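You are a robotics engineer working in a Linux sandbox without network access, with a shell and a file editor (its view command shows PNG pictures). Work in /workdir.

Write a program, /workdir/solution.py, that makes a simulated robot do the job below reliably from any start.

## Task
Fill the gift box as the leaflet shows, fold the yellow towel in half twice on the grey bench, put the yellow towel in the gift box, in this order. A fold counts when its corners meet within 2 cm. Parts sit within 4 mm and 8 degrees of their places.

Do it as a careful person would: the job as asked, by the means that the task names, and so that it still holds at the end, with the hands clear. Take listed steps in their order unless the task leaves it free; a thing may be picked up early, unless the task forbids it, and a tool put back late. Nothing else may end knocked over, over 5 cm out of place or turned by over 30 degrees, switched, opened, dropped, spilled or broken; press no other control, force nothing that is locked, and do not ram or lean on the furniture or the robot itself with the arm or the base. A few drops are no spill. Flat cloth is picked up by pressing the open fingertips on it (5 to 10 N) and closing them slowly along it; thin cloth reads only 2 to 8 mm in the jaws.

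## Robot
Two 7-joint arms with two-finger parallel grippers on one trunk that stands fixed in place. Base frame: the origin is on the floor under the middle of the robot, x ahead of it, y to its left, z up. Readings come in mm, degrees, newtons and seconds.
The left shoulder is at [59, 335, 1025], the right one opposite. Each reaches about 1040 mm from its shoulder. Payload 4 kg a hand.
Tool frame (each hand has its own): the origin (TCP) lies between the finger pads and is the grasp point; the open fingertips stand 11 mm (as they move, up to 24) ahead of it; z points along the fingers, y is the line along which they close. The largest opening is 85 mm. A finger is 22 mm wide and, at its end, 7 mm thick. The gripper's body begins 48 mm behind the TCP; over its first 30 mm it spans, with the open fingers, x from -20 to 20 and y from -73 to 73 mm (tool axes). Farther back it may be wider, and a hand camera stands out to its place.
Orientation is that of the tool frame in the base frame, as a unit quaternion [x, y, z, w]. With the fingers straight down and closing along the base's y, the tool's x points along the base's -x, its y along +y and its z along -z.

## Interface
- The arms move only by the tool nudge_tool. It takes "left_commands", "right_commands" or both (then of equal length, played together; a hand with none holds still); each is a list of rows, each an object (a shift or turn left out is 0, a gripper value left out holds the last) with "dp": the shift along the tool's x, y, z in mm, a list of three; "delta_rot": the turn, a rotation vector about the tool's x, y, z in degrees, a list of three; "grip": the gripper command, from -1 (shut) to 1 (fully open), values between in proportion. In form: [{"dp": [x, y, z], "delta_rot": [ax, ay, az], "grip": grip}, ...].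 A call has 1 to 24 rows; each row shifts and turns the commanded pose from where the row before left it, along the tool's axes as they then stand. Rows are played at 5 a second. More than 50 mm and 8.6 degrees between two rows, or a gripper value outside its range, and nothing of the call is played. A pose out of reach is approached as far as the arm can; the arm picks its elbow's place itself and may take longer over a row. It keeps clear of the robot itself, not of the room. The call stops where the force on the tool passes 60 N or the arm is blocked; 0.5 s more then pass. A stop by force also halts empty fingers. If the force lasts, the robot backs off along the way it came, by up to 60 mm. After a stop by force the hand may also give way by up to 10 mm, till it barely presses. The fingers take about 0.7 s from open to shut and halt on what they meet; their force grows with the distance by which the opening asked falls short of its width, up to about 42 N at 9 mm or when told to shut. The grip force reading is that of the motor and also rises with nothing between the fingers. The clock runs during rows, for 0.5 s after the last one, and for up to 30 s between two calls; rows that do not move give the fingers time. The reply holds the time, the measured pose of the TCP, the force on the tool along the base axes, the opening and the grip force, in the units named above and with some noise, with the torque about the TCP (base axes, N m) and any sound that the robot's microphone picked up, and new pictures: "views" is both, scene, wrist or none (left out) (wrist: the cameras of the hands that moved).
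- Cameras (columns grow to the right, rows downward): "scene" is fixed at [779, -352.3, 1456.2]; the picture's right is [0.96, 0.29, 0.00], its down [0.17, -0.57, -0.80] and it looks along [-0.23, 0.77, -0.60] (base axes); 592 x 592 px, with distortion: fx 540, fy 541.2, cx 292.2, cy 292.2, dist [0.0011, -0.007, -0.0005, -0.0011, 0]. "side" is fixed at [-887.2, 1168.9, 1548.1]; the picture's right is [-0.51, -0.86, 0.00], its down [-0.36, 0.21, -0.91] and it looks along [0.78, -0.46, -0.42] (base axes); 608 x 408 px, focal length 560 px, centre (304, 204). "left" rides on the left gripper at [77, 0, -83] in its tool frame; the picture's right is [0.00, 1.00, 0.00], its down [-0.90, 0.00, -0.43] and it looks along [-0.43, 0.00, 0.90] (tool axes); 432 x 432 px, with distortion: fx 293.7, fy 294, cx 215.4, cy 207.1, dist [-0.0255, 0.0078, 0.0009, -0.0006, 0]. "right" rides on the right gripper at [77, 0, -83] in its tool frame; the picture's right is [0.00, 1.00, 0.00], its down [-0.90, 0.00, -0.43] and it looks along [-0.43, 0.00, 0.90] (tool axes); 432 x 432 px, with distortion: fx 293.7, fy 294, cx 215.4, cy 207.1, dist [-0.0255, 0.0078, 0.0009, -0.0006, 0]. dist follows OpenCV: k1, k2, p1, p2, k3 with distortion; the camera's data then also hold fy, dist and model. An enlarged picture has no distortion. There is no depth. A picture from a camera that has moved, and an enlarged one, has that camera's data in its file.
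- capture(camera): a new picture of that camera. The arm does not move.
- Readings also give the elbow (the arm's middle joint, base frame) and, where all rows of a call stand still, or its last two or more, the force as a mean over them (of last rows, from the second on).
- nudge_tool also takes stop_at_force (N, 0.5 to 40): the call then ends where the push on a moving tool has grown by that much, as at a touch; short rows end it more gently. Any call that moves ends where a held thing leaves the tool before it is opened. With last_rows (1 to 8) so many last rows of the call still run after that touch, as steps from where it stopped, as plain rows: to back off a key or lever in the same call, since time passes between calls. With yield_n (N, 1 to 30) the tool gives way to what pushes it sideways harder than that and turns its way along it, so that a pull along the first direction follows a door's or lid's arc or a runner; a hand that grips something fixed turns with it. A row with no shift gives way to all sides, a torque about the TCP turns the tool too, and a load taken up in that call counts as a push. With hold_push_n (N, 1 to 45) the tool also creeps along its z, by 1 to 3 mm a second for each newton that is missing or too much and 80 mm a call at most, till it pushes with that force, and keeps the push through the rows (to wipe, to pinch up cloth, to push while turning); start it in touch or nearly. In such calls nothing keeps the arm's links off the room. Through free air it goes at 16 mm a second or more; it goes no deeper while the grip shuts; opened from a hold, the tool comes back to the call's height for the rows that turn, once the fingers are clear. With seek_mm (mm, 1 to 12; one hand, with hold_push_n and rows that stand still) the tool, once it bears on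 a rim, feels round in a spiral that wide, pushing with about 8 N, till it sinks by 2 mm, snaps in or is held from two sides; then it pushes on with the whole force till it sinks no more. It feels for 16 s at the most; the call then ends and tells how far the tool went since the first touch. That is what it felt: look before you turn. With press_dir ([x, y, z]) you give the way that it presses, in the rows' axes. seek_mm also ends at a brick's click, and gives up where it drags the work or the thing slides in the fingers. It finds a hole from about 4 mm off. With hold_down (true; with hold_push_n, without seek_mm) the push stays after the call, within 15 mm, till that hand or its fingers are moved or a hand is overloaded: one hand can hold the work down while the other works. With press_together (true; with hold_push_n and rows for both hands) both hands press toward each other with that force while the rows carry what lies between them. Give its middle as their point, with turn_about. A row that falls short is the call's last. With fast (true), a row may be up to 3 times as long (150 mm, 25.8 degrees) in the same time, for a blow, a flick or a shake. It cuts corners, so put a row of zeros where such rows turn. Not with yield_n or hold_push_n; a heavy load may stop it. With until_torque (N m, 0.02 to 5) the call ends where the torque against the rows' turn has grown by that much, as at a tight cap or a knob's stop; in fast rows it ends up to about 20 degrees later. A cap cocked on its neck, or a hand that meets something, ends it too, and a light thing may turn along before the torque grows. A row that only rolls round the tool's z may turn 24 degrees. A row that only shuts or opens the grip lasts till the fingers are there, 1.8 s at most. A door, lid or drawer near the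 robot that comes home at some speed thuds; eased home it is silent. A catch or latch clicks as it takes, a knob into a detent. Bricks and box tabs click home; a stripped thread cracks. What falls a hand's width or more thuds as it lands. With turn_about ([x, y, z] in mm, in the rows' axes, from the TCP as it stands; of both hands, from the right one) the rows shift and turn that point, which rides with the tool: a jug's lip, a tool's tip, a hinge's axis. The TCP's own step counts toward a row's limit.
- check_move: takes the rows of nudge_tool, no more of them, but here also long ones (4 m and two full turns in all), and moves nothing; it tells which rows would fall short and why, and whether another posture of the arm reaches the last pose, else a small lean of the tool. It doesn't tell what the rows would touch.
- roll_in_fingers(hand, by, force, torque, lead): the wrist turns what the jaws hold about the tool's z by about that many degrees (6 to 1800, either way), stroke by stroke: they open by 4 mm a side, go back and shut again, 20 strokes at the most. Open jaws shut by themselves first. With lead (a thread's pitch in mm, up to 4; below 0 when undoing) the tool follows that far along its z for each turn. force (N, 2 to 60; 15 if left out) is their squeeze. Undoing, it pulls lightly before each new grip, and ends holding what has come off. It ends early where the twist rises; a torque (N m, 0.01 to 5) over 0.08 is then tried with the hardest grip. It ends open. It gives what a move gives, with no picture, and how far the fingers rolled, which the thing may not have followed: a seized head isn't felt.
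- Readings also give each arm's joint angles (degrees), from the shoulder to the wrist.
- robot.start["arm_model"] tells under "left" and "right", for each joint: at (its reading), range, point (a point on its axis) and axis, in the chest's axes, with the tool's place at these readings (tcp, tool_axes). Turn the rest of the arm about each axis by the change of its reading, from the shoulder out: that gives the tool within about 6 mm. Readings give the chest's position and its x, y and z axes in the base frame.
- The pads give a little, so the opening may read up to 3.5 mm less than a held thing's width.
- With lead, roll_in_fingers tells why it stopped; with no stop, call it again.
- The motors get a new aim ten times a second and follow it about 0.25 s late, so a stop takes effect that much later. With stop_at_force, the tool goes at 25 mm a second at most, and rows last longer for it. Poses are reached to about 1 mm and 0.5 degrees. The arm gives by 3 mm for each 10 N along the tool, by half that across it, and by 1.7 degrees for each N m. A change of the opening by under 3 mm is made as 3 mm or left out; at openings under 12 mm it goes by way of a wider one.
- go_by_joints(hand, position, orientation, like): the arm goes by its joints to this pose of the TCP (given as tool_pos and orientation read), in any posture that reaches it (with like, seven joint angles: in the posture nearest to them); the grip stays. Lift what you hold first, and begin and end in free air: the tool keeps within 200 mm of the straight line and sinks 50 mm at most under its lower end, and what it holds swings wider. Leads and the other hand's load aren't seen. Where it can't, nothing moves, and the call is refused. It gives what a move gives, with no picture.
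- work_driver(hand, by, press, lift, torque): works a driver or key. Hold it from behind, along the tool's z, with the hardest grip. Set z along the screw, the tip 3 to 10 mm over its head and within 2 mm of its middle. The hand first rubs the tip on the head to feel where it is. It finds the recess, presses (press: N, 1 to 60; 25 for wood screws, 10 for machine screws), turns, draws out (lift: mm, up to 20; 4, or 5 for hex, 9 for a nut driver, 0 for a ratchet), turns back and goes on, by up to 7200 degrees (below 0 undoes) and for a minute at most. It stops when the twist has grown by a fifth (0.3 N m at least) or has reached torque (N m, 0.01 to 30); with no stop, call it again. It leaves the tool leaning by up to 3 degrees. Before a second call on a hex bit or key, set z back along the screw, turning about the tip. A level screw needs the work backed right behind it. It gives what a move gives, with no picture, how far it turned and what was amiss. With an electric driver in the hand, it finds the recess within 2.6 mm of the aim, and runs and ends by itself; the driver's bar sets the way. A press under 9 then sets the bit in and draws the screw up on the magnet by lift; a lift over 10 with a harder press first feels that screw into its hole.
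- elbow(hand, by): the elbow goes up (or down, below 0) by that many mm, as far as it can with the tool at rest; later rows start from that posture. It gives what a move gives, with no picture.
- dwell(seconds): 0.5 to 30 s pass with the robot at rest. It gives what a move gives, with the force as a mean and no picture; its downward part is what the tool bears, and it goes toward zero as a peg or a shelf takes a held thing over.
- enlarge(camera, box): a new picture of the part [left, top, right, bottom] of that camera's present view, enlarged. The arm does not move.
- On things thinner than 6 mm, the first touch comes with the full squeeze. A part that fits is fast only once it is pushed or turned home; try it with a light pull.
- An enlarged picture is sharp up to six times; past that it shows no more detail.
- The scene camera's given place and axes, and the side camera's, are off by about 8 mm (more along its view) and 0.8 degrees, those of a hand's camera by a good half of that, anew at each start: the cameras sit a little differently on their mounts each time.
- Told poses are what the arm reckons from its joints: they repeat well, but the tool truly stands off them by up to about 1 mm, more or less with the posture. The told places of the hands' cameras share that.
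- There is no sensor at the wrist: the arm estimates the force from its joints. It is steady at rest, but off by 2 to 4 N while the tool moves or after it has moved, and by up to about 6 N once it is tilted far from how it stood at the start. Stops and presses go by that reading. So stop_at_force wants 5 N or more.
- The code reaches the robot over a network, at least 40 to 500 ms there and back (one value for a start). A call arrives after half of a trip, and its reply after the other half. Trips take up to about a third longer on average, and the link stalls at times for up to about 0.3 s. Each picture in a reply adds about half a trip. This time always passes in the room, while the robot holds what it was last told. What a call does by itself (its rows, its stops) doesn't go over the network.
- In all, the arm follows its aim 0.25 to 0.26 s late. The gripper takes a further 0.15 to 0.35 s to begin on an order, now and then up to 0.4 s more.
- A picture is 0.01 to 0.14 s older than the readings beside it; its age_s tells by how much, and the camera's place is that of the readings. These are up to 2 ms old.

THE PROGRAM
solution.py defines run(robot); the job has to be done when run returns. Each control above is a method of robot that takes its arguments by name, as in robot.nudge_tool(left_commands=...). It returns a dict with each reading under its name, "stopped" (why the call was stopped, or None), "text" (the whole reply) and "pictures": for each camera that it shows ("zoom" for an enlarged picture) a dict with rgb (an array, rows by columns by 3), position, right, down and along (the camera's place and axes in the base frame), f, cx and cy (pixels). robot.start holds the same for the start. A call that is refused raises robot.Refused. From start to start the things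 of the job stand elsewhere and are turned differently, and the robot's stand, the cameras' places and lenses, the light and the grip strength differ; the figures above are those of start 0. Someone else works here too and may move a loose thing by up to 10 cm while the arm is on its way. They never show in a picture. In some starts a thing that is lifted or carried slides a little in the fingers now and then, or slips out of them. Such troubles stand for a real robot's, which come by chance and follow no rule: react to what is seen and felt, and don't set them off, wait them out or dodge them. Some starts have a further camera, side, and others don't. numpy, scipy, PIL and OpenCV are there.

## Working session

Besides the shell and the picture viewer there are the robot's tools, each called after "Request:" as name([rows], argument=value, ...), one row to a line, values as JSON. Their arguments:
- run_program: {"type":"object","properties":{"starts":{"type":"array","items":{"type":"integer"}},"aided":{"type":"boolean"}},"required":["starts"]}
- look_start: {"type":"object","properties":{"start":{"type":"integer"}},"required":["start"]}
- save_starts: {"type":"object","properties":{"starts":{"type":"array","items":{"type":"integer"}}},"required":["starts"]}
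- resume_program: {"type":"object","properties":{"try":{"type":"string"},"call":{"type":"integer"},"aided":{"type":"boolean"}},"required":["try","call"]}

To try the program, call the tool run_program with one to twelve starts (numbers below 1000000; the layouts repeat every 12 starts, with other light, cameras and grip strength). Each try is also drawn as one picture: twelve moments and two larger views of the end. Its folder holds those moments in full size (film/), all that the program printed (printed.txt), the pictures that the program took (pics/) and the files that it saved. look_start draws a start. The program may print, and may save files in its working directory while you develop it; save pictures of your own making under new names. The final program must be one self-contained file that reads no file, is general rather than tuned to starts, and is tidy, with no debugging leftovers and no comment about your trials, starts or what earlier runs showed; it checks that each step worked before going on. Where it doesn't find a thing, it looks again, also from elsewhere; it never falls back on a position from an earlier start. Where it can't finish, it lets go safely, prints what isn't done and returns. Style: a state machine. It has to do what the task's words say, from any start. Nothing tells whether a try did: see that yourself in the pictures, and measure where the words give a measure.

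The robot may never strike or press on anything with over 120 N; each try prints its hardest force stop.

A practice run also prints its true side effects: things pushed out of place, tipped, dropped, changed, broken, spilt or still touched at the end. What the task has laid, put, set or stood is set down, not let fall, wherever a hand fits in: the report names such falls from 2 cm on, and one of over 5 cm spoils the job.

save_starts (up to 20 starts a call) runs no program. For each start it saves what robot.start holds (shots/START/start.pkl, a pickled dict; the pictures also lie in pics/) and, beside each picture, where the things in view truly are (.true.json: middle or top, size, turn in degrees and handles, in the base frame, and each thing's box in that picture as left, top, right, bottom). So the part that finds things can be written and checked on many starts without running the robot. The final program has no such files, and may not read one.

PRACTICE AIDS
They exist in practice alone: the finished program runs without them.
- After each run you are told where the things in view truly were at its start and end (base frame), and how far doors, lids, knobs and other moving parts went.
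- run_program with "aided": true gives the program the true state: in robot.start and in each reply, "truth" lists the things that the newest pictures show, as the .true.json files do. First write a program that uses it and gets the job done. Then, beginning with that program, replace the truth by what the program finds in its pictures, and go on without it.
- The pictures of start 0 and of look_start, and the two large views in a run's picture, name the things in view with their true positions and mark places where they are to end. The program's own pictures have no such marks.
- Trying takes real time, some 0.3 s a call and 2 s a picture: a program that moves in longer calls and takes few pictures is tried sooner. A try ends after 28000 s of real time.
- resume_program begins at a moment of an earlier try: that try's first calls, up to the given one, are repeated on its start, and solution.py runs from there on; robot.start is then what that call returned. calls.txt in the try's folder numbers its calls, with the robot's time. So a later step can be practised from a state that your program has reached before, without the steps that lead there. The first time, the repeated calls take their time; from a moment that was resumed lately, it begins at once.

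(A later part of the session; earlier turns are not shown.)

View /workdir/v/a.png

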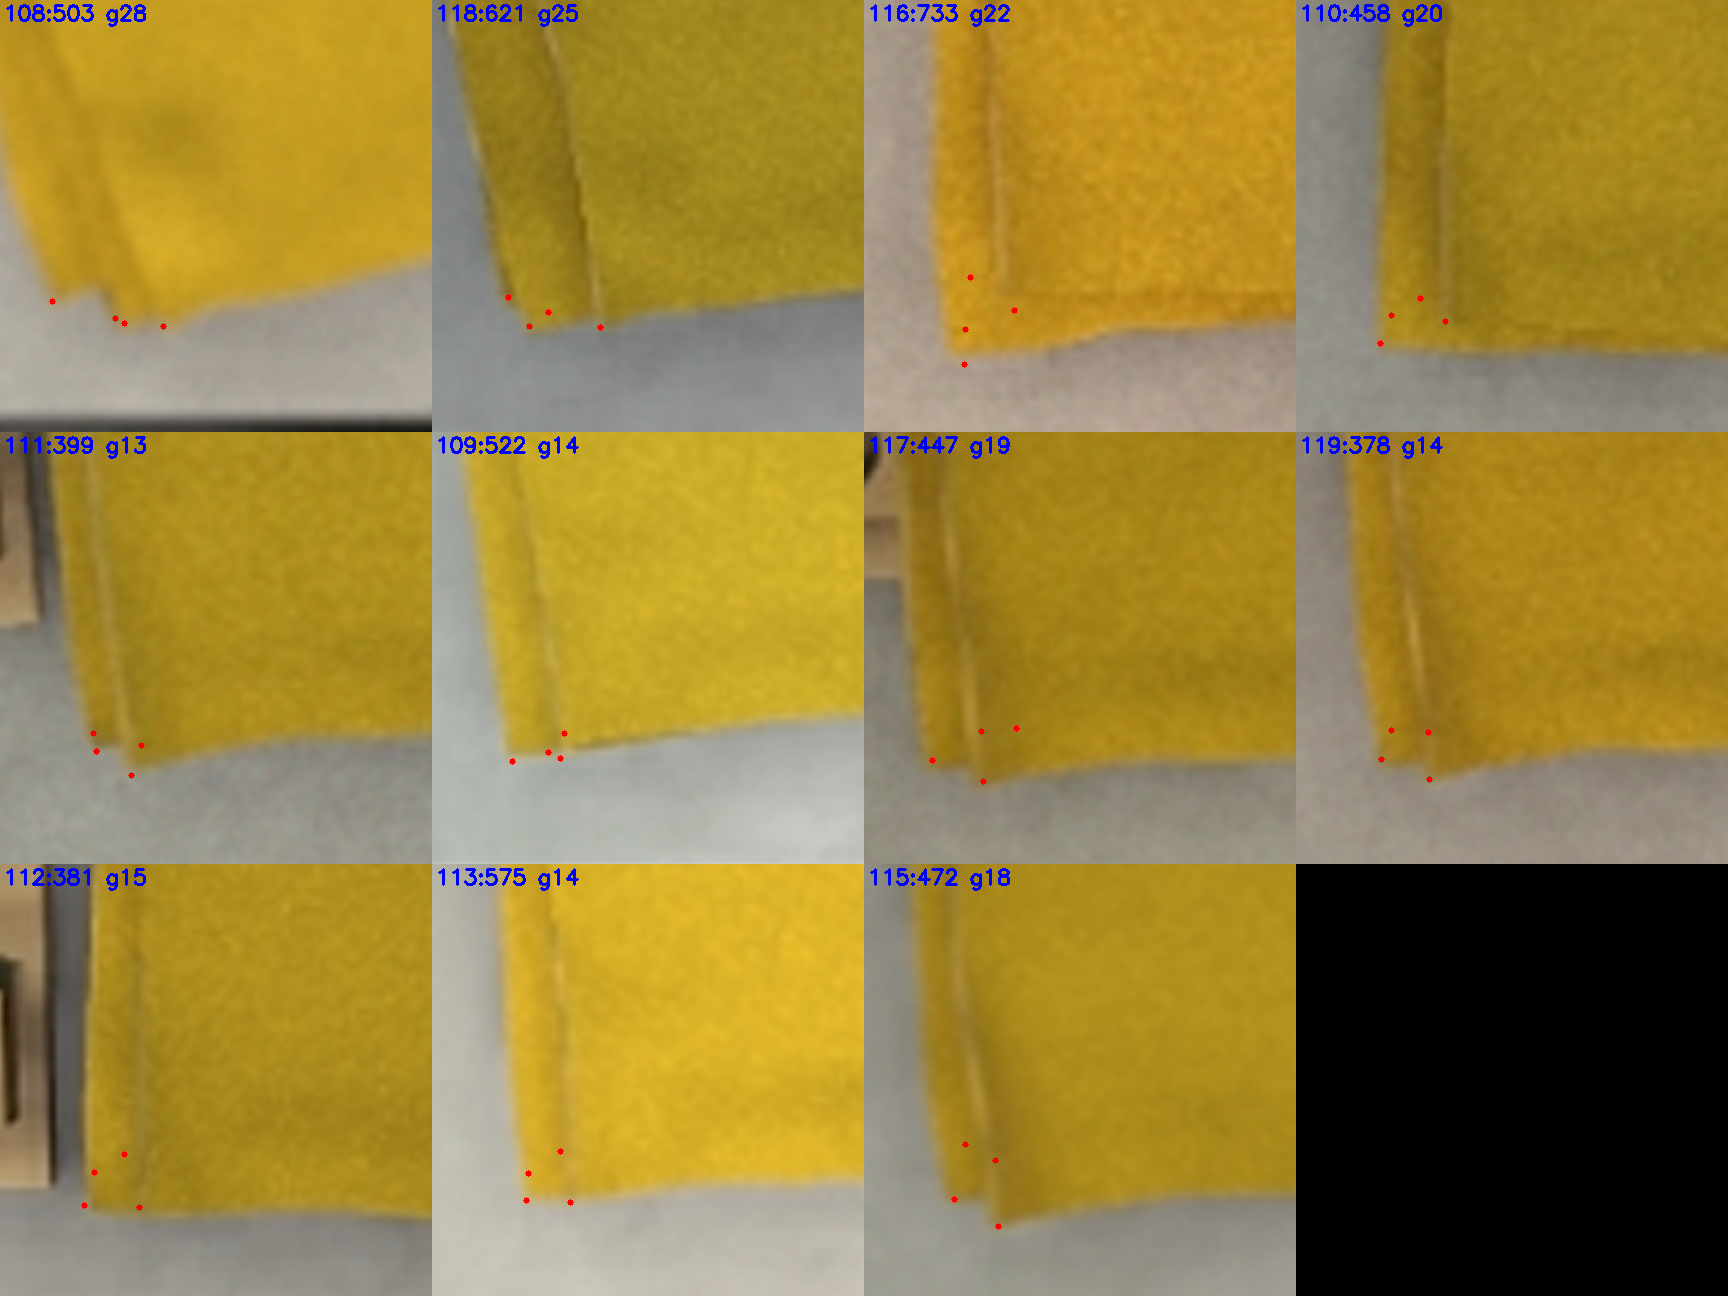

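```bash
cd /workdir/dev; for s in 108 118 111 112; do f=/workdir/runs/049_start$s/log.txt; n=$(grep -n 'GAP2' $f | head -1 | cut -d: -f1); echo == $s; sed -n "$((n-12)),$((n))p" $f | cut -c1-260 | sed 's/ J\[[^]]*\]//g' | tail -9; done
```

```text
== 108
[497 842.2]   . nudge {'hold_push_n': 7.0} l[595.2, 470.8, 768.1] w7.2 F[2.0, -1.7, 6.3] r[495.2, 338.9, 770.5] w4.8 F[-2.4, -3.0, 6.2]   (16s)
[497 842.2] PINCH left w 7.2 [85.0, 243.0, 4.0] lean 6.9 c3[27, -175, 4] 41.1
[497 842.2] PINCH right w 4.8 [108.0, 77.0, 4.0] lean 21.5 c3[4, -10, 4] 41.1
[497 842.2] TOOK [[-123,19,3],[-135,28,14],[111,68,14],[112,68,8]]
[498 846.9]   . nudge  l[405.4, 596.3, 796.3] w6.8 F[0.8, -1.7, 0.7] r[318.7, 445.8, 794.5] w4.3 F[-0.9, 0.0, 0.2]   (25s)
[498 846.9] LOW [-135.0, 198.0, 32.0] [-96.0, 31.0, 29.0] [[-123,16,3],[-137,23,14],[-91,22,39],[-91,22,32]]
[499 848.9]   . nudge  l[368.3, 622.0, 801.7] w55.2 F[1.9, -2.3, -0.7] r[282.0, 470.9, 799.4] w55.6 F[-0.7, -1.2, 0.4]   (8s)
[500 850.3]   . nudge  l[368.5, 622.1, 896.6] w55.2 F[1.2, -1.7, -0.3] r[277.4, 440.7, 885.6] w55.6 F[0.2, -0.9, -1.0]   (2s)
[500 850.3] GAP2 worst 28 [[-122,15,3],[-136,22,13],[-119,18,15],[-109,19,22]]
== 118
[615 1078.4]   . nudge {'hold_push_n': 7.0} l[656.6, 404.2, 768.3] w7.1 F[1.8, -0.4, 6.6] r[544.9, 281.8, 770.8] w6.8 F[0.5, -1.9, 7.4]   (14s)
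[615 1078.4] PINCH left w 7.1 [176.0, 240.0, 4.0] lean 6.9 c1[12, -177, 6] 41.1
[615 1078.4] PINCH right w 6.8 [183.0, 72.0, 5.0] lean 21.6 c1[5, -10, 5] 41.1
[615 1078.4] TOOK [[183,62,19],[188,63,10],[-57,42,3],[-66,46,5]]
[616 1082.3]   . nudge  l[483.8, 551.7, 795.6] w6.8 F[0.3, -2.6, 1.1] r[377.3, 413.7, 794.7] w4.1 F[0.6, 0.8, 0.4]   (21s)
[616 1082.3] LOW [-48.0, 222.0, 32.0] [-32.0, 51.0, 29.0] [[-28,39,41],[-28,41,32],[-61,36,3],[-71,40,5]]
[617 1084.4]   . nudge  l[450.5, 581.3, 801.5] w54.7 F[2.4, -0.5, 2.1] r[342.2, 442.2, 798.8] w54.7 F[-1.0, -0.6, -0.7]   (7s)
[618 1086.4]   . nudge  l[450.1, 581.5, 895.4] w54.7 F[0.8, 0.4, -0.1] r[335.1, 413.4, 885.5] w54.7 F[-0.9, -0.5, -1.0]   (3s)
[618 1086.4] GAP2 worst 25 [[-64,36,17],[-45,39,28],[-61,36,3],[-71,40,5]]
== 111
[393 584.9]   . nudge {'hold_push_n': 7.0} l[597.4, 457.5, 769.0] w7.3 F[1.5, -3.0, 6.5] r[484.5, 335.1, 769.9] w7.6 F[0.7, 0.4, 7.2]   (14s)
[393 584.9] PINCH left w 7.3 [96.0, 236.0, 5.0] lean 6.8 c1[13, -179, -1] 41.4
[393 584.9] PINCH right w 7.6 [103.0, 67.0, 4.0] lean 21.4 c1[6, -10, 0] 41.4
[393 584.9] TOOK [[104,56,21],[109,57,4],[-135,35,3],[-146,40,7]]
[394 588.7]   . nudge  l[428.3, 603.6, 795.2] w6.9 F[-1.7, -4.0, -0.8] r[320.6, 465.4, 792.3] w6.9 F[1.3, 1.5, -1.1]   (23s)
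[394 588.7] LOW [-124.0, 220.0, 31.0] [-109.0, 47.0, 27.0] [[-105,36,43],[-105,37,25],[-142,32,3],[-153,36,7]]
[395 590.7]   . nudge  l[394.8, 632.5, 800.0] w55.4 F[1.0, -1.0, -0.8] r[285.7, 494.7, 797.1] w55.1 F[-0.1, 1.1, -1.6]   (10s)
[396 592.7]   . nudge  l[395.8, 633.5, 894.1] w55.4 F[0.4, 0.2, -0.8] r[279.9, 465.1, 883.0] w55.1 F[0.2, 2.0, -1.5]   (3s)
[396 592.7] GAP2 worst 13 [[-152,34,16],[-141,32,31],[-143,32,3],[-154,36,7]]
== 112
[375 571.0]   . nudge {'hold_push_n': 7.0} l[560.9, 488.1, 768.4] w8.8 F[-2.1, -2.2, 6.2] r[439.7, 372.5, 770.3] w7.2 F[1.5, -3.8, 6.8]   (11s)
[375 571.0] PINCH left w 8.8 [48.0, 232.0, 5.0] lean 7.3 c0[0, -178, 2] 42.8
[375 571.0] PINCH right w 7.2 [44.0, 62.0, 4.0] lean 21.6 c0[4, -9, 3] 42.8
[375 571.0] TOOK [[49,54,7],[49,50,28],[-202,49,7],[-196,52,3]]
[376 574.9]   . nudge  l[399.9, 645.0, 795.0] w8.5 F[-2.7, -0.9, 1.3] r[286.9, 509.2, 792.4] w6.4 F[3.4, -0.2, -1.8]   (21s)
[376 574.9] LOW [-173.0, 229.0, 31.0] [-167.0, 54.0, 28.0] [[-163,46,29],[-155,44,51],[-216,47,7],[-210,51,3]]
[377 576.9]   . nudge  l[367.8, 676.9, 800.8] w55.6 F[0.5, 0.2, 1.6] r[254.9, 540.4, 797.6] w54.9 F[1.9, -0.5, -0.5]   (10s)
[378 578.1]   . nudge  l[368.1, 676.8, 895.9] w55.6 F[0.1, -0.1, 0.4] r[252.5, 506.2, 881.9] w54.9 F[0.2, -0.5, -1.0]   (2s)
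[378 578.1] GAP2 worst 15 [[-215,44,28],[-230,42,18],[-230,48,7],[-223,51,3]]
```

```bash
cd /workdir/dev; cat m_part.py
```

```text
# ---------------------------------------------------------------- solids

class Solid:
    """A block about its middle or, with `foot` (its lower diameter), a round body that may have a `bore` in its top."""

    def __init__(self, size, foot=None, bore=None, bevel=0.0):
        self.half, self.foot, self.bore, self.bevel = np.array(size, float) / 2, foot, bore, bevel

    def radius(self, z):
        return self.half[0] + (self.foot / 2 - self.half[0]) * np.clip(0.5 - z / (2 * self.half[2]), 0, 1)

    def distance(self, q):
        """How far these points, in the solid's own frame, are outside it."""
        if self.foot:
            d = np.stack([np.hypot(q[..., 0], q[..., 1]) - self.radius(q[..., 2]), np.abs(q[..., 2]) - self.half[2]], axis=-1)
        else:
            d = np.abs(q) - self.half
        return np.linalg.norm(np.maximum(d, 0), axis=-1) + np.minimum(d.max(axis=-1), 0)

    def skin(self, step, open_below=False):
        """Points spread evenly over the surface, and at each the outward normal times the area it stands for."""
        def spread(low, high, shift=0.5):
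            count = max(1, round((high - low) / step))
            return low + (np.arange(count) + shift) * (high - low) / count, (high - low) / count

        points, areas, h = [], [], self.half
        if self.foot:
            heights, dz = spread(-h[2], h[2])
            rings = [(self.radius(z), z, dz, 0.0) for z in heights]
            for end in (-1, 1)[open_below:]:
                radii, dr = spread(0, self.radius(end * h[2]))
                rings += [(r, end * h[2], 0.0, end * dr) for r in radii]
            for i, (r, z, side, face) in enumerate(rings):
                arcs, ds = spread(0, 2 * math.pi * r, 0.618 * i % 1)
                out = np.column_stack([np.cos(arcs / r), np.sin(arcs / r), 0 * arcs])
                points.append(r * out + z * UP)
                areas.append(ds * (side * (out - UP * (h[0] - self.foot / 2) / (2 * h[2])) + face * UP))
        else:
            for i, j, k in ((0, 1, 2), (1, 2, 0), (2, 0, 1)):
                (u, du), (v, dv) = spread(-h[j], h[j]), spread(-h[k], h[k])
                for end in (-1, 1):
                    face = np.full((len(u) * len(v), 3), end * h[i])
                    face[:, j], face[:, k] = np.repeat(u, len(v)), np.tile(v, len(u))
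                    points.append(face), areas.append(np.tile(np.eye(3)[i] * end * du * dv, (len(face), 1)))
        return np.vstack(points).astype(np.float32), np.vstack(areas).astype(np.float32)

    def edges(self, eye, open_below=False):
        """Points on the edges and outlines that show from the eye, and the way these run there."""
        h, t, lines = self.half, np.linspace(-0.85, 0.85, 14), []
        if self.foot:
            out = np.array([heading(a) for a in range(0, 360, 10)])
            for end in (-1, 1):
                rim = (self.radius(end * h[2]) - self.bevel) * out + end * (h[2] - self.bevel) * UP
                shows = (((eye - rim) * out).sum(axis=1) > 0) | (end * eye[2] > h[2] and not (open_below and end < 0))
                lines.append((rim[shows], np.cross(UP, out[shows])))
            if self.bore and eye[2] > h[2]:
                lines.append((self.bore / 2 * out + h[2] * UP, np.cross(UP, out)))
            ratio = (h[0] + (h[0] - self.foot / 2) * (eye[2] - h[2]) / (2 * h[2])) / max(math.hypot(*eye[:2]), 1e-6)
            for side in (-1, 1) if abs(ratio) < 0.9 else ():
                way = heading(azimuth(eye) + side * math.degrees(math.acos(ratio)))
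                lines.append((np.outer(self.radius(t * h[2]), way) + np.outer(t * h[2], UP), np.tile(UP, (len(t), 1))))
        else:
            for i, j, k in ((0, 1, 2), (1, 2, 0), (2, 0, 1)):
                for a, b in ((-1, -1), (1, -1), (1, 1), (-1, 1)):
                    if a * eye[j] > h[j] or b * eye[k] > h[k]:
                        points = np.zeros((len(t), 3))
                        points[:, i], points[:, j], points[:, k] = t * h[i], a * (h[j] - self.bevel), b * (h[k] - self.bevel)
                        lines.append((points, np.tile(np.eye(3)[i], (len(t), 1))))
        return [np.vstack(column) for column in zip(*lines)]

    def corners(self):
        if self.foot:
            return np.array([heading(a) * self.radius(z) + z * UP for z in (-self.half[2], self.half[2]) for a in range(0, 360, 10)])
        return np.array([[a, b, c] for c in (-1, 1) for a, b in ((-1, -1), (1, -1), (1, 1), (-1, 1))]) * self.half


class Part:
    """One of the things for the box; `paint` is the piece of it that has its colour, with its middle `lift` mm up."""

    def __init__(self, colour, title, solid, paint=None, lift=0.0):
        self.colour, self.title, self.solid, self.paint, self.lift = colour, title, solid, paint or solid, lift
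        self.reversible = paint is None and solid.foot in (None, 2 * solid.half[0])
        step = math.sqrt(np.abs(self.paint.skin(3.0)[1]).sum()) / 30
        self.skins = [self.paint.skin(s, open_below=bool(paint)) for s in (2.0 * step, step)]
        self.sides = [column[np.abs(unit(self.skins[1][1])[:, 2]) < 0.5] for column in self.skins[1]]

    def edges(self, eye):
        points, ways = self.solid.edges(eye)
        if self.paint is self.solid:
            return points, ways
        cap, cap_ways = self.paint.edges(eye - self.lift * UP, open_below=True)
        body = points[:, 2] < self.lift - self.paint.half[2]
        return np.vstack([points[body], cap + self.lift * UP]), np.vstack([ways[body], cap_ways])


def face_paint_stick(colour):
    return Part(colour, f"{colour} face paint stick", Solid((19, 19, 70), 19, bevel=0.5), Solid((19, 19, 29), 19, bevel=0.5), 20.5)


# In the order in which the leaflet has them go in.
PARTS = [Part("green", "sticker roll", Solid((43, 43, 46), 43, 18)), Part("orange", "souvenir cup", Solid((42, 42, 62), 37.4, 36, 0.3)),
         Part("pink", "bead box", Solid((44, 20, 60), bevel=0.35)), Part("purple", "pin box", Solid((40, 30, 50), bevel=0.35)),
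         *map(face_paint_stick, ("blue", "red", "teal", "black"))]


# ---------------------------------------------------------------- seeing the parts

def painted(view, corner_sets, margin):
    """The pixels that these convex bodies cover, widened by `margin` pixels."""
    mask = np.zeros(view.rgb.shape[:2], np.uint8)
    for corners in corner_sets:
        hull = cv2.convexHull(np.clip(view.project(corners), -4000, 4000).round().astype(np.int32))
        cv2.fillConvexPoly(mask, hull, 1)
        cv2.polylines(mask, [hull], True, 1, 1 + 2 * round(margin))
    return mask > 0


@cached
def behind_fingers(view):
    if view.tool is None:
        return np.zeros(view.rgb.shape[:2], bool)
    return painted(view, [view.tool.apply(piece) for piece in finger_pieces(view.opening)], view.f[0] / 130)


@cached
def off_bench(view):
    """The pixels outside the bench's top, which is the largest patch of plain grey."""
    if view.whole:
        pixels = np.stack(np.meshgrid(*map(np.arange, view.size)), axis=-1)
        return sample(off_bench(view.whole).astype(np.float32), view.whole.project(view.pose.p + 1e4 * view.rays(pixels))) > 0.5
    _, saturation, value = shades(view)
    labels, _ = ndimage.label(ndimage.binary_opening((saturation < 0.2) & (value > 0.68), iterations=3))
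    patch = np.argwhere(labels == np.bincount(labels[labels > 0], minlength=1).argmax())[:, ::-1].astype(np.int32)
    return cv2.fillConvexPoly(np.ones(labels.shape, np.uint8), cv2.convexHull(patch), 0) > 0


@cached
def evidence(view, part):
    """1 where a pixel has the part's colour, -1 where it shows something behind it, near 0 where it cannot tell."""
    colour, gap = part.colour, 1 + 2 * round(part.paint.half.min() * view.f[0] / 1000)
    own = cv2.morphologyEx(tint(view, colour), cv2.MORPH_CLOSE, np.ones((gap, gap), np.uint8))
    others = [tint(view, other.colour) for other in PARTS if other.colour not in (colour, "black")]
    unsure = np.maximum.reduce([*others, ramp(0.33 - shades(view)[2], 0.1) * (colour != "black")])
    told = own - (1 - own) * (1 - 0.85 * unsure)
    if colour in ("black", "green"):
        told[off_bench(view)] = np.minimum(told[off_bench(view)], -0.05)
    told[behind_fingers(view)] = 0
    return told


def coverage(view, image, skin, p, R):
    """The image summed over the picture of this skin (in mm2) at each of these places; also the picture's whole area."""
    (points, areas), camera = skin, view.pose
    turned, middle = (camera.R.T @ R).astype(np.float32), camera.local(p).astype(np.float32)
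    q = points @ turned.transpose(0, 2, 1) + middle[:, None]
    depth = np.maximum(q[..., 2], 20)
    facing = -(np.einsum("mi,mij->mj", middle, turned) @ areas.T + (areas * points).sum(axis=1))
    pixels = q[..., :2] / depth[..., None] * view.f.astype(np.float32) + view.c.astype(np.float32)
    weight = np.maximum(facing, 0) * (np.median(depth[:, 0]) ** 2 / depth ** 3)
    return (weight * sample(image, pixels)).sum(axis=1), weight.sum(axis=1)


def scores(views, part, p, R, fine=True):
    """How much of the part's colour its painted piece covers at each of these places, less what else it covers."""
    return sum(coverage(view, evidence(view, part), part.skins[fine], p, R)[0] for view in views)


def agreement(view, part, pose):
    """The share of the part's painted piece that the view can tell about, and the share that shows its colour.

    The flat end of a black cap mirrors the light and tells nothing."""
    told, place = evidence(view, part), (pose.apply(part.lift * UP)[None], pose.R[None])
    skin = part.sides if part.colour == "black" else part.skins[1]
    seen, right = (coverage(view, image, skin, *place)[0][0] for image in (np.abs(told), np.maximum(told, 0)))
    area = coverage(view, told, part.skins[1], *place)[1][0] + 1e-6
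    return float(seen / area), float(right / area)


def settle(score, pose, shift, spin, rounds=9, count=54):
    """The best pose near this one by score(p, R, fine), with that score; `shift` (mm) and `spin` (deg) are the spreads by axis."""
    random, spread = np.random.default_rng(0), np.r_[np.broadcast_to(shift, 3), np.radians(np.broadcast_to(spin, 3))]
    mean, root = np.zeros(6), np.diag(spread)
    for i in range(rounds):
        x = mean + random.standard_normal((count, 6)) @ root.T
        best = x[np.argsort(-score(pose.p + x[:, :3], Rotation.from_rotvec(x[:, 3:]).as_matrix() @ pose.R, i > rounds / 2))[:count // 6]]
        scatter = 0.7 * (best - mean).T @ (best - mean) / len(best) + 0.3 * root @ root.T
        mean, root = best.mean(axis=0), np.linalg.cholesky(scatter + 1e-12 * np.eye(6))
    pose = pose.nudged(mean)
    return float(score(pose.p[None], pose.R[None], True)[0]), pose


def resting_turns(part):
    """The ways in which the part may stand or lie."""
    faces = [np.eye(3), turn([0, 1, 0], 90), turn([1, 0, 0], 90)]
    if part.solid.foot:
        return np.array([faces[0], *(turn(UP, a) @ turn([0, 1, 0], tilt) for tilt, step in ((20, 60), (90, 15)) for a in range(0, 360, step))])
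    return np.array([turn(UP, a) @ face for face in faces for a in range(0, 180, 15)])


def blobs(views, part, low, high, count=2):
    """The middles of the places within this region that have the part's colour in all views.

    The first view is from above, where the end of a black cap may mirror the light."""
    grid = np.stack(np.meshgrid(*(np.arange(a, b, 6.0) for a, b in zip(low, high)), indexing="ij"), axis=-1)
    votes = np.array([sample(evidence(view, part), view.project(grid)) for view in views])
    if part.colour == "black" and len(views) > 2:
        votes[0] = np.maximum(votes[0], -0.3)
    solid = ((np.maximum(votes, 0).sum(axis=0) > 1.3) & (votes.min(axis=0) > -0.5)) * votes.sum(axis=0)
    size = part.paint.half.mean() / 10
    score = ndimage.gaussian_filter(solid, size, mode="constant") - ndimage.gaussian_filter(solid, 2 * size, mode="constant")
    peaks = (score == ndimage.maximum_filter(score, 9)) & (score > 0.1)
    return grid[peaks][np.argsort(-score[peaks])[:count]]


def first_fits(views, part, middle):
    """Scores and poses of the painted piece near this point, with no guess at how it is turned."""
    turns = resting_turns(part)
    shifts = np.array([[x, y, z] for x in (-5, 0, 5) for y in (-5, 0, 5) for z in (-7, 0, 7)], float)
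    rough = scores(views, part, np.tile(middle + shifts, (len(turns), 1)), np.repeat(turns, len(shifts), axis=0), False).reshape(len(turns), -1)
    starts = []
    for i in np.argsort(-rough.max(axis=1)):
        if part.solid.foot:
            new = all(turns[i][:, 2] @ start.R[:, 2] < 0.8 for start in starts)
        else:
            new = all(np.abs(np.diag(turns[i].T @ start.R)).min() < 0.8 for start in starts)
        if new and len(starts) < 5:
            starts.append(Pose(middle + shifts[rough[i].argmax()], turns[i]))
    return [settle(functools.partial(scores, views, part), start, 3.5, 8.0) for start in starts]


@cached
def log_colour(view):
    return np.log(balanced(view) + 25).astype(np.float32)


def edge_offsets(view, part, pose, reach):
    """The part's edge points in the view, the way across each edge, how far along that way it is seen, and how clearly."""
    points, ways = part.edges(pose.local(view.pose.p))
    points = pose.apply(points)
    across = unit(np.cross(points - view.pose.p, ways @ pose.R.T))
    t, step = np.linspace(-reach - 1, reach + 1, 41, retstep=True)
    pixels = view.project(points[:, None] + t[:, None] * across[:, None])
    change = np.linalg.norm(ndimage.gaussian_filter1d(sample(log_colour(view), pixels), 0.3 / step, axis=1, order=1), axis=2) / step
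    rows, i = np.arange(len(points)), (change * np.exp(-0.5 * (t / reach) ** 2))[:, 3:-3].argmax(axis=1) + 3
    a, b, c = change[rows, i - 1], change[rows, i], change[rows, i + 1]
    offsets = t[i] + step * np.clip((a - c) / np.minimum(2 * (a - 2 * b + c), -1e-6), -2, 2)
    shown = view.inside(pixels, 1).all(axis=1) & (sample(behind_fingers(view).astype(np.float32), pixels[:, 20:21])[:, 0] < 0.5)
    clarity = np.clip((b - 0.05) / 0.2, 0, 1) * np.where((b >= a) & (b >= c), 1.0, 0.3)
    return points[shown], across[shown], offsets[shown], clarity[shown]


def refine(views, part, pose, freedom, slack=1.0, reaches=(4.0, 3.0, 2.0, 1.5, 1.0, 0.7), start=()):
    """Fits the part's edges to the pictures; returns its pose and the share of its edge points that agree.

    The rows of `freedom` are the shifts (mm) and turns (rad) that are to be expected; each view may be off by `slack` mm."""
    count, x = len(freedom), np.zeros(len(freedom) + 3 * len(views))
    x[:len(start)] = start
    for reach in reaches:
        rows, offsets, weights, fitted = [], [], [], pose.nudged(x[:count] @ freedom)
        for i, view in enumerate(views):
            own = slice(count + 3 * i, count + 3 * i + 3)
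            placed = fitted.shifted(slack * x[own])
            points, across, offset, weight = edge_offsets(view, part, placed, reach)
            row = np.zeros((len(points), len(x)))
            row[:, :count], row[:, own] = np.hstack([across, np.cross(points - placed.p, across)]) @ freedom.T, slack * across
            rows.append(row), offsets.append(offset), weights.append(weight)
        J, offsets, weights, step = np.vstack(rows), np.concatenate(offsets), np.concatenate(weights), np.zeros(len(x))
        for softness in (0.8, 0.5, 0.3, 0.3):
            w = 2.0 * weights / (1 + ((offsets - J @ step) / (softness * reach)) ** 2)
            step = np.linalg.solve(J.T * w @ J + np.eye(len(x)), J.T * w @ offsets - x)
        x += step
    return pose.nudged(x[:count] @ freedom), float(weights[np.abs(offsets - J @ step) < 0.35].sum() / max(len(offsets), 30))


FREE = np.diag([5.0, 5.0, 5.0, 0.2, 0.2, 0.2])
SLIDING = FREE[[0, 1, 5]]
OVER = Pose([0, 0, 0], turn([1, 0, 0], 180))


def lowest(part, pose):
    return pose.apply(part.solid.corners())[:, 2].min()


def merit(views, part, pose):
    """From 0 to 2, how well the edges and the colour of a part at rest agree with the views; also the refined pose."""
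    pose, edges = refine(views, part, pose, FREE)
    seen, right = np.sum([agreement(view, part, pose) for view in views], axis=0)
    low, tilt = lowest(part, pose), angle_between(pose.R[:, 2], UP)
    unlikely = 0.05 * max(0.0, -4 - low) + np.clip(0.02 * (low - 13), 0, 0.2) + 0.15 * (30 < tilt < 70 or tilt > 110)
    return edges + right / max(seen, 1.6) - unlikely, pose


def best_fit(views, closeups, part, middle):
    """The merit and the pose of the part whose colour shows at this point."""
    fits = sorted(first_fits(views, part, middle), key=lambda fit: -fit[0])
    poses = [pose * Pose(-part.lift * UP) for score, pose in fits[:4] if score >= min(0.7 * fits[0][0], fits[0][0])]
    poses += [poses[0] * Pose(2 * part.lift * UP) * OVER] if part.solid.foot else []
    poses += [Pose(poses[0].p, frame(UP, np.cross(poses[0].R[:, 1], UP)))] if abs(poses[0].R[2, 2]) > 0.9 else []
    fits = [merit(closeups, part, pose) for pose in poses]
    note(part.colour, [round(float(f[0]), 2) for f in fits])  #D
    best, pose = max(fits, key=lambda fit: fit[0])
    return best, pose * OVER if part.reversible and pose.R[2, 2] < 0 else pose


def in_fingers(view, part, pose, way, doubt):
    """The pose of the held part, which may have slid this way and turned between the pads; `doubt` weighs against either."""
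    closing, still = view.tool.R[:, 1], np.zeros(3)
    freedom = np.array([[*5.0 * way, *still], [*0.04 * np.cross(closing, pose.p - view.tool.p), *0.04 * closing],
                        [*0.3 * np.cross(closing, way), *still], [*0.4 * closing, *still]])
    best, bar = pose, 0.35
    for loose, slides, swings in (((0.1, 0.05), [0], [0]), ((1, 0.1), range(-3, 4), [0]), ((1, 1), range(-3, 4), range(-6, 7, 2))):
        fits = [refine([view], part, pose, freedom * np.c_[[*loose, 1, 1]], 0.0, (3.0, 2.0, 1.2, 0.7), start)
                for start in itertools.product(slides, swings)]
        fit, edges = max(fits, key=lambda fit: fit[1] - 0.01 * norm(fit[0].p - pose.p) - 0.01 * turn_between(fit[0].R, pose.R))
        note('HOLD', f'{edges:.2f}', view.tool.R.T @ (fit.p - pose.p), turn_between(fit.R, pose.R), edges > bar)  #D
        best, bar = fit if edges > bar else best, max(bar, edges + doubt)
    return best


def is_gone(view, part, pose):
    seen, right = agreement(view, part, pose)
    return seen > 0.4 and right < 0.38 * seen


def lettering(views, part, pose):
    """How much more it looks as if a box's lettered end were its top than its bottom (mm2 of face in view)."""
    points, areas = part.skins[1]
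    inner = (np.abs(points[:, :2]) < 0.75 * part.solid.half[:2]).all(axis=1)
    total = 0.0
    for view in views:
        pale = ramp(0.3 - shades(view)[1], 0.1) * ~behind_fingers(view) - 0.1 * tint(view, part.colour)
        for end in (-1, 1):
            face = inner & (end * areas[:, 2] > 0)
            if end * unit(pose.local(view.pose.p))[2] > 0.25:
                total += 10 * end * coverage(view, pale.astype(np.float32), (points[face], areas[face]), pose.p[None], pose.R[None])[0][0]
    return total


def at_rest(views, part, pose):
    """The pose set exactly upright or flat, on the bench or the board, where it is nearly so."""
    if part.solid.foot and abs(pose.R[2, 2]) < 0.999:
        pose = Pose(pose.p, frame(pose.R[:, 2], -UP))
    axis = np.abs(pose.R[2]).argmax()
    up = pose.R[:, axis] * np.sign(pose.R[2, axis])
    tilt = angle_between(up, UP)
    if tilt < 3.0 and (axis == 2 or part.colour != "orange"):
        pose = Pose(pose.p, turn(np.cross(up, UP), tilt) @ pose.R)
    for floor in (0.0, BOARD_TOP):
        if abs(lowest(part, pose) - floor) < 3.5:
            return refine(views, part, pose.shifted((floor - lowest(part, pose)) * UP), SLIDING, reaches=(2.0, 1.0, 0.7))[0]
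    return pose


# ---------------------------------------------------------------- seeing what else is in the way

BOARD_TOP = 9.0


class Board:
    """The wooden board that the parts came on: a slab with four blocks."""

    pieces = [(Solid((130, 270, BOARD_TOP)), np.array([0, 0, BOARD_TOP / 2]))]
    pieces += [(Solid((32, 32, 14)), np.array([42.0, y, BOARD_TOP + 7])) for y in (-101.3, -33.8, 33.8, 101.3)]

    def edges(self, eye):
        found = [(solid.edges(eye - middle), middle) for solid, middle in self.pieces]
        return np.vstack([points + middle for (points, _), middle in found]), np.vstack([ways for (_, ways), _ in found])

    def find(self, views):
        def pattern(x, y):
            return 2.0 * ((np.abs(x) < 65) & (np.abs(y) < 135)) - ((np.abs(x) < 85) & (np.abs(y) < 155))

        score, pose = flat_matches(views[0], 2 * tint(views[0], "wood") - 1, BOARD_TOP, pattern)[0]
        fits = [refine(views, self, pose * Pose([0, 0, 0], turn(UP, a)), SLIDING, reaches=(7.0, 5.0, 3.0, 2.0)) for a in (0, 180)]
        note('BOARD', score, [round(f[1], 2) for f in fits])  #D
        return max(fits, key=lambda fit: fit[1])[0] if score > 22000 else None


def leaflet_obstacle(view):
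    """A slab for the leaflet, which leans back from its lower edge at the back of the bench."""
    _, saturation, value = shades(view)
    white = ndimage.binary_opening((value > 1.22) & (saturation < 0.15), iterations=2)
    labels, _ = ndimage.label(ndimage.binary_dilation(white, iterations=5))
    points, patches = view.on_level(np.argwhere(white)[:, ::-1], 0.0), labels[white]
    behind = (points[:, 1] > 330) & (points[:, 0] > -300)
    points = points[behind & (patches == np.bincount(patches[behind], minlength=1).argmax())]
    if len(points) < 300:
        return []
    front = np.percentile(points[:, 1], 0.5)
    left = points[points[:, 1] < front + 60, 0].min()
    return [(Solid((450, 100, 330)), Pose([left + 215, front - 5, 0], turn([1, 0, 0], -30)) * Pose([0, 50, 150]))]


def heap_obstacle(view):
    """A block for the towel's heap."""
    try:
        ring = outline(view, 20.0)
    except Trouble:
        return []
    (x, y), size, yaw = cv2.minAreaRect(ring[:, :2].astype(np.float32))
    return [(Solid((size[0] - 15, size[1] - 15, 60)), Pose([x, y, 30], turn(UP, yaw)))]


def box_obstacles(box):
    pieces = [((101.2, 270, INSERT_TOP), -94.4, 0), ((290, 270, 4), 0, 0)]
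    pieces += [wall for side in (-1, 1) for wall in (((3, 270, 36), side * 143.5, 0), ((290, 3, 36), 0, side * 133.5))]
    return [(Solid(size), box * Pose([x, y, size[2] / 2])) for size, x, y in pieces]
```

```bash
cd /workdir/dev; cat m_pack.py; ./lo 049_start114 20 62 200 | head -50
```

```text
# ---------------------------------------------------------------- filling the box

RIGHT_PARKED = Pose([400.0, -350.0, 260.0], tool_down(75))
SURVEY_SIDES = (((-15, 18), (195, 18), (250, 20)), ((30, 22), (150, 22), (90, -15)))
# Where to try in turn, across and along the fingers' closing line, while a part comes down on its pocket's rim.
PROBES = [(0, 0), (0, 0), (1.5, 0), (-1.5, 0), (0, 1.4), (0, -1.4), (3, 0), (-3, 0), (1.8, 1.5), (-1.8, -1.5), (1.8, -1.5), (-1.8, 1.5), (4.5, 0), (-4.5, 0)]


class Packing:
    """The left hand's work on the parts, and what is known about the things on the bench."""

    def __init__(self, rig):
        self.rig, self.arm = rig, rig.left
        self.box = self.board = None
        self.leaflet, self.heap, self.loose, self.seated, self.cleared = [], [], {}, [], []
        self.part = self.held = self.width = None
        self.grasps = {part: grasps(part) for part in PARTS}

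    def poses(self):
        return {**self.loose, **{part: self.box * seat(part) for part in self.seated}}

    def obstacles(self, but=None):
        board = [(solid, self.board * Pose(middle)) for solid, middle in Board.pieces]
        heap = [(solid, pose) for solid, pose in self.heap if but not in self.loose or solid.distance(pose.local(self.loose[but].p)) > 15]
        others = [(part.solid, pose) for part, pose in self.poses().items() if part is not but]
        return self.leaflet + heap + board + box_obstacles(self.box) + others

    def next_part(self):
        return next((part for part in PARTS if part not in self.seated), None)

    # Looking

    def look_from(self, target, side, tilt, distance, arm=None):
        arm = arm or self.arm
        self.rig.travel(arm, viewpoint(arm, np.array(target, float), side, tilt, distance), opening=None if self.held else 85.0)
        return self.rig.look(arm.name, steady=True)

    def overview(self, x, y):
        return self.look_from([x, y, 0], 90, -17, 520)

    def see_board(self):
        return self.overview(self.board.p[0] if self.board else self.arm.kin.shoulder[0] - 75, 220)

    def in_view(self, view, box):
        """Which of the insert's edge points show, with neither the fingers nor a part before them."""
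        bodies = [(box * seat(part)).apply(np.maximum(part.solid.corners(), [-99, -99, POCKET_DEPTH - part.solid.half[2]]) * [1.04, 1.04, 1])
                  for part in self.seated]
        mask = behind_fingers(view) | painted(view, bodies, 1)
        if self.held:
            mask |= painted(view, [(view.tool * self.held).apply(self.part.solid.corners())], 5)
        pixels = view.project(box.apply(EDGE_POINTS))
        return view.inside(pixels, 6) & (sample(mask.astype(np.float32), pixels[None])[0] < 0.1)

    def find_box(self):
        for x, y in ([self.box.p[:2]] if self.box else []) + [(300, 230), (420, 200), (150, 200), (350, 120)]:
            view = self.overview(x, y)
            box = find_box(view, self.in_view, self.seated, self.box)
            if box:
                self.box = box
                note('BOX', box.p, azimuth(box.R[:, 0]))  #D
                return view
        raise Trouble("the gift box was not found")

    def see_box(self, reaches, least):
        """Corrects the box's pose from where the hand is; `least` is the share of its edges that has to agree."""
        view = self.rig.look("left", steady=True)
        box, share, count = fit_box([view], self.box, self.in_view, reaches=reaches)
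        note('SEEBOX', f'{share:.2f} of {count}', (box.p - self.box.p), azimuth(self.box.R.T @ box.R[:, 0]) * 10)  #D
        if count > 50 and share < least:
            raise Trouble("the box is not where it was")
        if share * count > 30 and share > 0.5:
            self.box = box
        return view

    def calibrate(self, arm):
        """Learns from views all round the insert how this hand's camera sits on its mount; returns the box's pose."""
        insert = self.box.apply([-92, 0, INSERT_TOP])
        outward = azimuth(insert - arm.kin.shoulder)
        views = [self.look_from(insert, outward + side, tilt, 380, arm) for side, tilt in ((90, -35), (90, 20), (0, -25), (-90, 20), (-90, -35))]
        box = fit_box(views, self.box, self.in_view, calibrate=True, reaches=(10.0, 6.0, 3.0, 1.5, 1.2))[0]
        shares = [fit_box([view], box, self.in_view, reaches=(1.5,))[1] for view in views]
        note('CALIB' if arm is self.arm else 'RCAL', np.round(shares, 2).tolist(), box.p, azimuth(box.R[:, 0]), views[0].mount[:3], np.degrees(views[0].mount[3:]) * 10)  #D
        if min(shares) < 0.3:
            views[0].mount[:] = 0
            raise Trouble("the views of the box do not agree")
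        return box

    def survey(self, parts, x, sides, overview=None, least=1.25):
        """Looks at the bench round x from three sides, and notes the poses of the parts that fit with at least this merit."""
        region = (x - 290, -50, 4), (x + 290, 440, 125)
        wholes, closeups = [overview or self.overview(x, 220)], {part: [] for part in parts}
        for side, tilt in sides:
            view = self.look_from([x, 190, 30], side, tilt, 400)
            wholes.append(view)
            for part in parts:
                for spot in blobs(wholes, part, *region, count=3 if part.colour == "black" else 1):
                    if view.inside(view.project(spot), 10):
                        closeups[part].append(self.rig.look_at("left", spot, 60))
        for part in parts:
            best = least, None, None
            for spot in blobs(wholes, part, *region, count=3):
                near = [view for view in closeups[part] if view.inside(view.project(spot), 70)]
                if len(near) > 1 and best[0] < 1.3:
                    best = max(best, (*best_fit(wholes, near, part, spot), near), key=lambda fit: fit[0])
            _, pose, near = best
            if pose:
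                self.note_part(part, at_rest(near, part, pose), near)
                note('PART', part.colour, best[0] * 100, self.poses()[part].p, self.poses()[part].R[:, 2] * 100, true_error(self.rig, part, self.poses()[part]))  #D
        return wholes

    def note_part(self, part, pose, views):
        """Notes a part as in its place or as loose. The top of a box is its lettered end."""
        there = (self.box * seat(part)).inverse() * pose
        if norm(there.p) < 9 and angle_between(there.R[:, 2], UP) < 12:
            self.seated.append(part)
        else:
            self.loose[part] = pose if part.solid.foot or lettering(views, part, pose) > 0 else pose * OVER

    def take_stock(self):
        """Finds the board, what else is in the way, and the parts whose places are not known."""
        def missing():
            return [part for part in PARTS if part not in self.poses()]

        view = self.see_board()
        x = view.on_level(view.c, 0)[0]
        self.loose = {part: pose for part, pose in self.loose.items() if not is_gone(view, part, pose)}
        wholes = self.survey(missing(), x, SURVEY_SIDES[0], view, 1.15) if missing() else [view]
        self.board = Board().find(wholes) or self.board
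        if self.board is None:
            raise Trouble("the board was not found")
        self.leaflet, self.heap = leaflet_obstacle(view) or self.leaflet, heap_obstacle(view) or self.heap
        for x, sides, least in ((x, 1, 1.15), (x + 280, 0, 1.25), (self.box.p[0], 0, 1.25), (x - 120, 1, 1.15),
                                (x + 280, 1, 1.2), (self.box.p[0] + 100, 1, 1.2), (x, 0, 1.0)):
            if self.next_part() in missing():
                self.survey(missing(), x, SURVEY_SIDES[sides], least=least)
        if self.next_part() in missing():
            raise Trouble(f"the {self.next_part().title} was not found")

    def check_box(self):
        """Looks again at the parts that were put in, closely at those that seem amiss."""
        view = self.find_box()
        doubtful = [part for part in self.seated if not self.sits(view, part)]
        self.seated = [part for part in self.seated if part not in doubtful]
        for sides in SURVEY_SIDES:
            doubtful = [part for part in doubtful if part not in self.poses()]
            if doubtful:
                self.survey(doubtful, self.box.apply([-92, 0, 0])[0], sides, view)

    def sits(self, view, part):
        pose = self.box * seat(part)
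        seen, _ = refine([view], part, pose, np.diag([0.5, 0.5, 4.0, 0.05, 0.05, 0.01]), 0.3, (4.0, 3.0, 2.0, 1.2))
        note('SITS', part.colour, np.round(agreement(view, part, pose), 2).tolist(), seen.p - pose.p, turn_between(seen.R, pose.R))  #D
        return not is_gone(view, part, pose) and norm(seen.p - pose.p) < 11 and turn_between(seen.R, pose.R) < 12

    # Taking

    def plan(self, part):
        """What to move next so that this part can go in: a part, its Move, and whether that leads into the pocket."""
        pose, obstacles = self.loose[part], self.obstacles(part)
        direct = plan_move(self.arm, part, self.grasps[part], pose, alike(part, self.box * seat(part)), obstacles)
        if direct and direct.cost < 6.8:
            return part, direct, True
        aside = plan_aside(self.arm, part, self.grasps[part], pose, obstacles)
        if direct and (aside is None or aside.cost > direct.cost - 1):
            return part, direct, True
        if aside:
            return part, aside, False
        for other in sorted(self.loose, key=lambda other: norm(self.loose[other].p - pose.p))[1:4]:
            if norm(self.loose[other].p - pose.p) < 150 and self.cleared.count((part, other)) < 2:
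                aside = plan_aside(self.arm, other, self.grasps[other], self.loose[other], self.obstacles(other))
                if aside:
                    self.cleared.append((part, other))
                    return other, aside, False
        del self.loose[part]
        raise Trouble(f"the hand cannot get at the {part.title}")

    def shun(self, part, failed):
        """Makes grasps like one that has failed less likely to be chosen again."""
        for grasp in self.grasps[part]:
            grasp.cost += 1.0 * (abs(grasp.tilt - failed.tilt) < 20)

    def has_moved(self, view, part, pose):
        """Whether both the part's colour and, at a closer look, its edges are gone from its place."""
        return is_gone(view, part, pose) and refine([self.rig.look_at("left", pose.p, 48)], part, pose, 0.2 * SLIDING, slack=0.0)[1] < 0.25

    def check_loose(self):
        view = self.rig.look("left", steady=True)
        for part in [part for part, pose in self.loose.items() if self.has_moved(view, part, pose)]:
            del self.loose[part]
            raise Trouble(f"the {part.title} is not where it was")

    def take(self, part, move):
        """Grips the part as planned, if the last looks find all as it was, and lifts it."""
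        rig, arm, reach, planned = self.rig, self.arm, move.take, self.loose[part]
        rig.travel(arm, reach.above, [reach.pose], opening=reach.opening)
        self.check_loose()
        pose, edges = refine([rig.look_at("left", planned.p, 48)], part, planned, 0.5 * SLIDING, slack=0.0)
        note('TAKE', part.colour, f'cost {move.cost:.1f} tilt {move.grasp.tilt} down {move.grasp.down} open {reach.opening} edges {edges:.2f}', pose.p - planned.p, true_error(rig, part, pose))  #D
        if edges < 0.22:
            del self.loose[part]
            raise Trouble(f"the {part.title} is not where it was")
        reach = Reach(pose * planned.inverse() * reach.pose, reach.opening, (reach.above.p - reach.pose.p)[2])
        fingertips = reach.pose.apply(hand_points(reach.opening))[:, 2].min()
        rig.go({arm: [reach.raised(max(25, pose.apply(part.solid.corners())[:, 2].max() + 12 - fingertips))]}, speed=120.0)
        self.check_loose()
        del self.loose[part]
        if rig.move({arm: [reach.pose]}, speed=25.0, stop_at_force=7):
            raise Trouble(f"the fingers met something on their way to the {part.title}")
        rig.grip([arm], move.grasp.width - 5)
        note('GRIP', arm.width, 'for', move.grasp.width, arm.read('finger_force'), arm.force, arm.pose.p - reach.pose.p)  #D
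        if not -3.8 < arm.width - move.grasp.width < 2:
            rig.grip([arm], reach.opening)
            raise Trouble(f"the fingers did not close on the {part.title} as they should")
        self.part, self.width = part, move.grasp.width
        self.held = arm.pose.inverse() * pose.shifted(reach.pose.R[:, 1] * (reach.pose.R[:, 1] @ (arm.pose.p - reach.pose.p)))
        self.carry([reach.raised(35), reach.above], speed=100.0)

    def holds(self):
        """Whether a part is still between the fingers."""
        if self.held and self.arm.width < self.width - 3.8:
            self.held = None
        return self.held is not None

    def check_hold(self):
        if not self.holds():
            raise Trouble(f"the {self.part.title} slipped from the fingers")

    def carry(self, poses, **options):
        why = self.rig.move({self.arm: poses}, **options)
        self.check_hold()
        if why:
            raise Trouble(f"the {self.part.title} could not be carried on ({why})")

    # Putting

    def see_hold(self, way, doubt):
        part, tool = self.part, self.arm.pose
        pose = tool * self.held
        seen = in_fingers(self.rig.look_at("left", pose.p, part.solid.half[2] + 16), part, pose, way, doubt)
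        note('HELD prior', true_error(self.rig, part, pose), 'fit', true_error(self.rig, part, seen))  #D
        self.held = tool.inverse() * seen

    def way_to(self, goals):
        """The hand's way to the best of these places for the held part and that place; None if there is none."""
        put = plan_put(self.arm, self.part, self.held.inverse(), self.width, goals, self.obstacles(), self.arm.joints)
        return put and put[1]

    def insert(self, reach, least):
        """Sets the held part into its pocket; `least` is the share of the box's edges that has to be where expected."""
        rig, arm, part = self.rig, self.arm, self.part
        goal = min(alike(part, seat(part)), key=lambda pose: turn_between(self.box.R @ pose.R, (reach.pose * self.held).R))
        if part.solid.foot:
            goal = Pose(goal.p, frame(UP, self.box.R.T @ (reach.pose * self.held).R[:, 0]))

        def over(height, probe=(0, 0)):
            pose = (self.box * goal * self.held.inverse()).shifted(height * UP)
            return pose.shifted(probe[0] * np.cross(pose.R[:, 1], UP) + probe[1] * pose.R[:, 1])

        def lower(probe):
            self.carry([over(POCKET_DEPTH + 5, probe)], speed=40.0)
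            rig.move({arm: [over(-12, probe)]}, speed=14.0, stop_at_force=6)
            self.check_hold()
            note('IN', probe, self.box.R.T @ (arm.pose.p - over(0).p), arm.force)  #D
            return (arm.pose.p - over(0).p)[2]

        rig.travel(arm, reach.above, [reach.pose])
        self.check_hold()
        self.see_box((8.0, 4.0, 2.0, 1.2), least)
        self.see_hold(UP, 0.12)
        self.carry([over(POCKET_DEPTH + 55), over(POCKET_DEPTH + 14)], speed=70.0)
        self.see_box((3.0, 1.5, 1.0), 0.28)
        for probe in PROBES:
            height = lower(probe)
            if height < POCKET_DEPTH - 7:
                break
            if height > POCKET_DEPTH - 2:
                self.held = arm.pose.inverse() * (arm.pose * self.held).shifted((POCKET_DEPTH - height) * UP)
            self.carry([arm.pose.shifted(10 * UP)], speed=40.0)
            self.see_box((3.0, 1.5, 1.0), 0.28)
            self.see_hold(np.cross(arm.pose.R[:, 1], UP), 0.04)
        else:
            self.carry([over(POCKET_DEPTH + 70)], speed=70.0)
            raise Trouble(f"the {part.title} does not go into its pocket")
        self.release(reach.opening)
        self.seated.append(part)
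        if not self.sits(self.see_box((3.0, 1.5, 1.0), 0.0), part):
            self.check_box()

    def release(self, opening):
        reach = Reach(self.arm.pose, opening, 90)
        self.rig.grip([self.arm], opening)
        self.held = None
        self.rig.move({self.arm: [reach.raised(35), reach.above]}, speed=100.0)

    def set_aside(self, reach):
        """Sets the held part down on the bench."""
        rig, arm, goal = self.rig, self.arm, reach.pose * self.held
        rig.travel(arm, reach.above, [reach.pose])
        self.check_hold()
        rig.look("left", steady=True)
        self.see_hold(goal.R[:, 2], 0.12)
        pose = goal * self.held.inverse()
        self.carry([pose.shifted(18 * UP)], speed=80.0)
        rig.move({arm: [pose.shifted(-10 * UP)]}, speed=14.0, stop_at_force=5)
        note('ASIDE', arm.pose.p - pose.p, arm.force)  #D
        self.loose[self.part] = goal
        self.release(reach.opening)

    def put_down(self):
        """Frees the hand of the part it holds, at any free spot."""
        pose = self.arm.pose * self.held
        for lying in (False, True):
            for spot in free_spots(pose.p, self.obstacles()):
                reach = self.way_to(resting_places(self.part, pose, spot, lying))
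                if reach:
                    return self.set_aside(reach)
        return self.lower_here()

    def lower_here(self):
        """Lowers the held part just as it is held, over a free spot, until it bears, and lets go."""
        place = (self.arm.pose * self.held).p
        self.rig.move({self.arm: [self.arm.pose.shifted(level(next(free_spots(place, self.obstacles())) - place))]}, speed=80.0)
        self.rig.move({self.arm: [self.arm.pose.shifted(-place[2] * UP)]}, speed=20.0, stop_at_force=5)
        self.release(self.width + 12)

    def back_off(self):
        """Lifts the hand straight out from among the things."""
        if self.arm.pose.p[2] < 150:
            reach = Reach(self.arm.pose, 0, 90)
            self.rig.move({self.arm: [reach.raised(35), reach.above]}, speed=80.0)
[37 56] RCAL [0.99,0.94,0.99,0.93,0.96] [405.5,200.6,0.1] 19.9 [5.4,1.2,2.8] [-7.6,2,-1]
```

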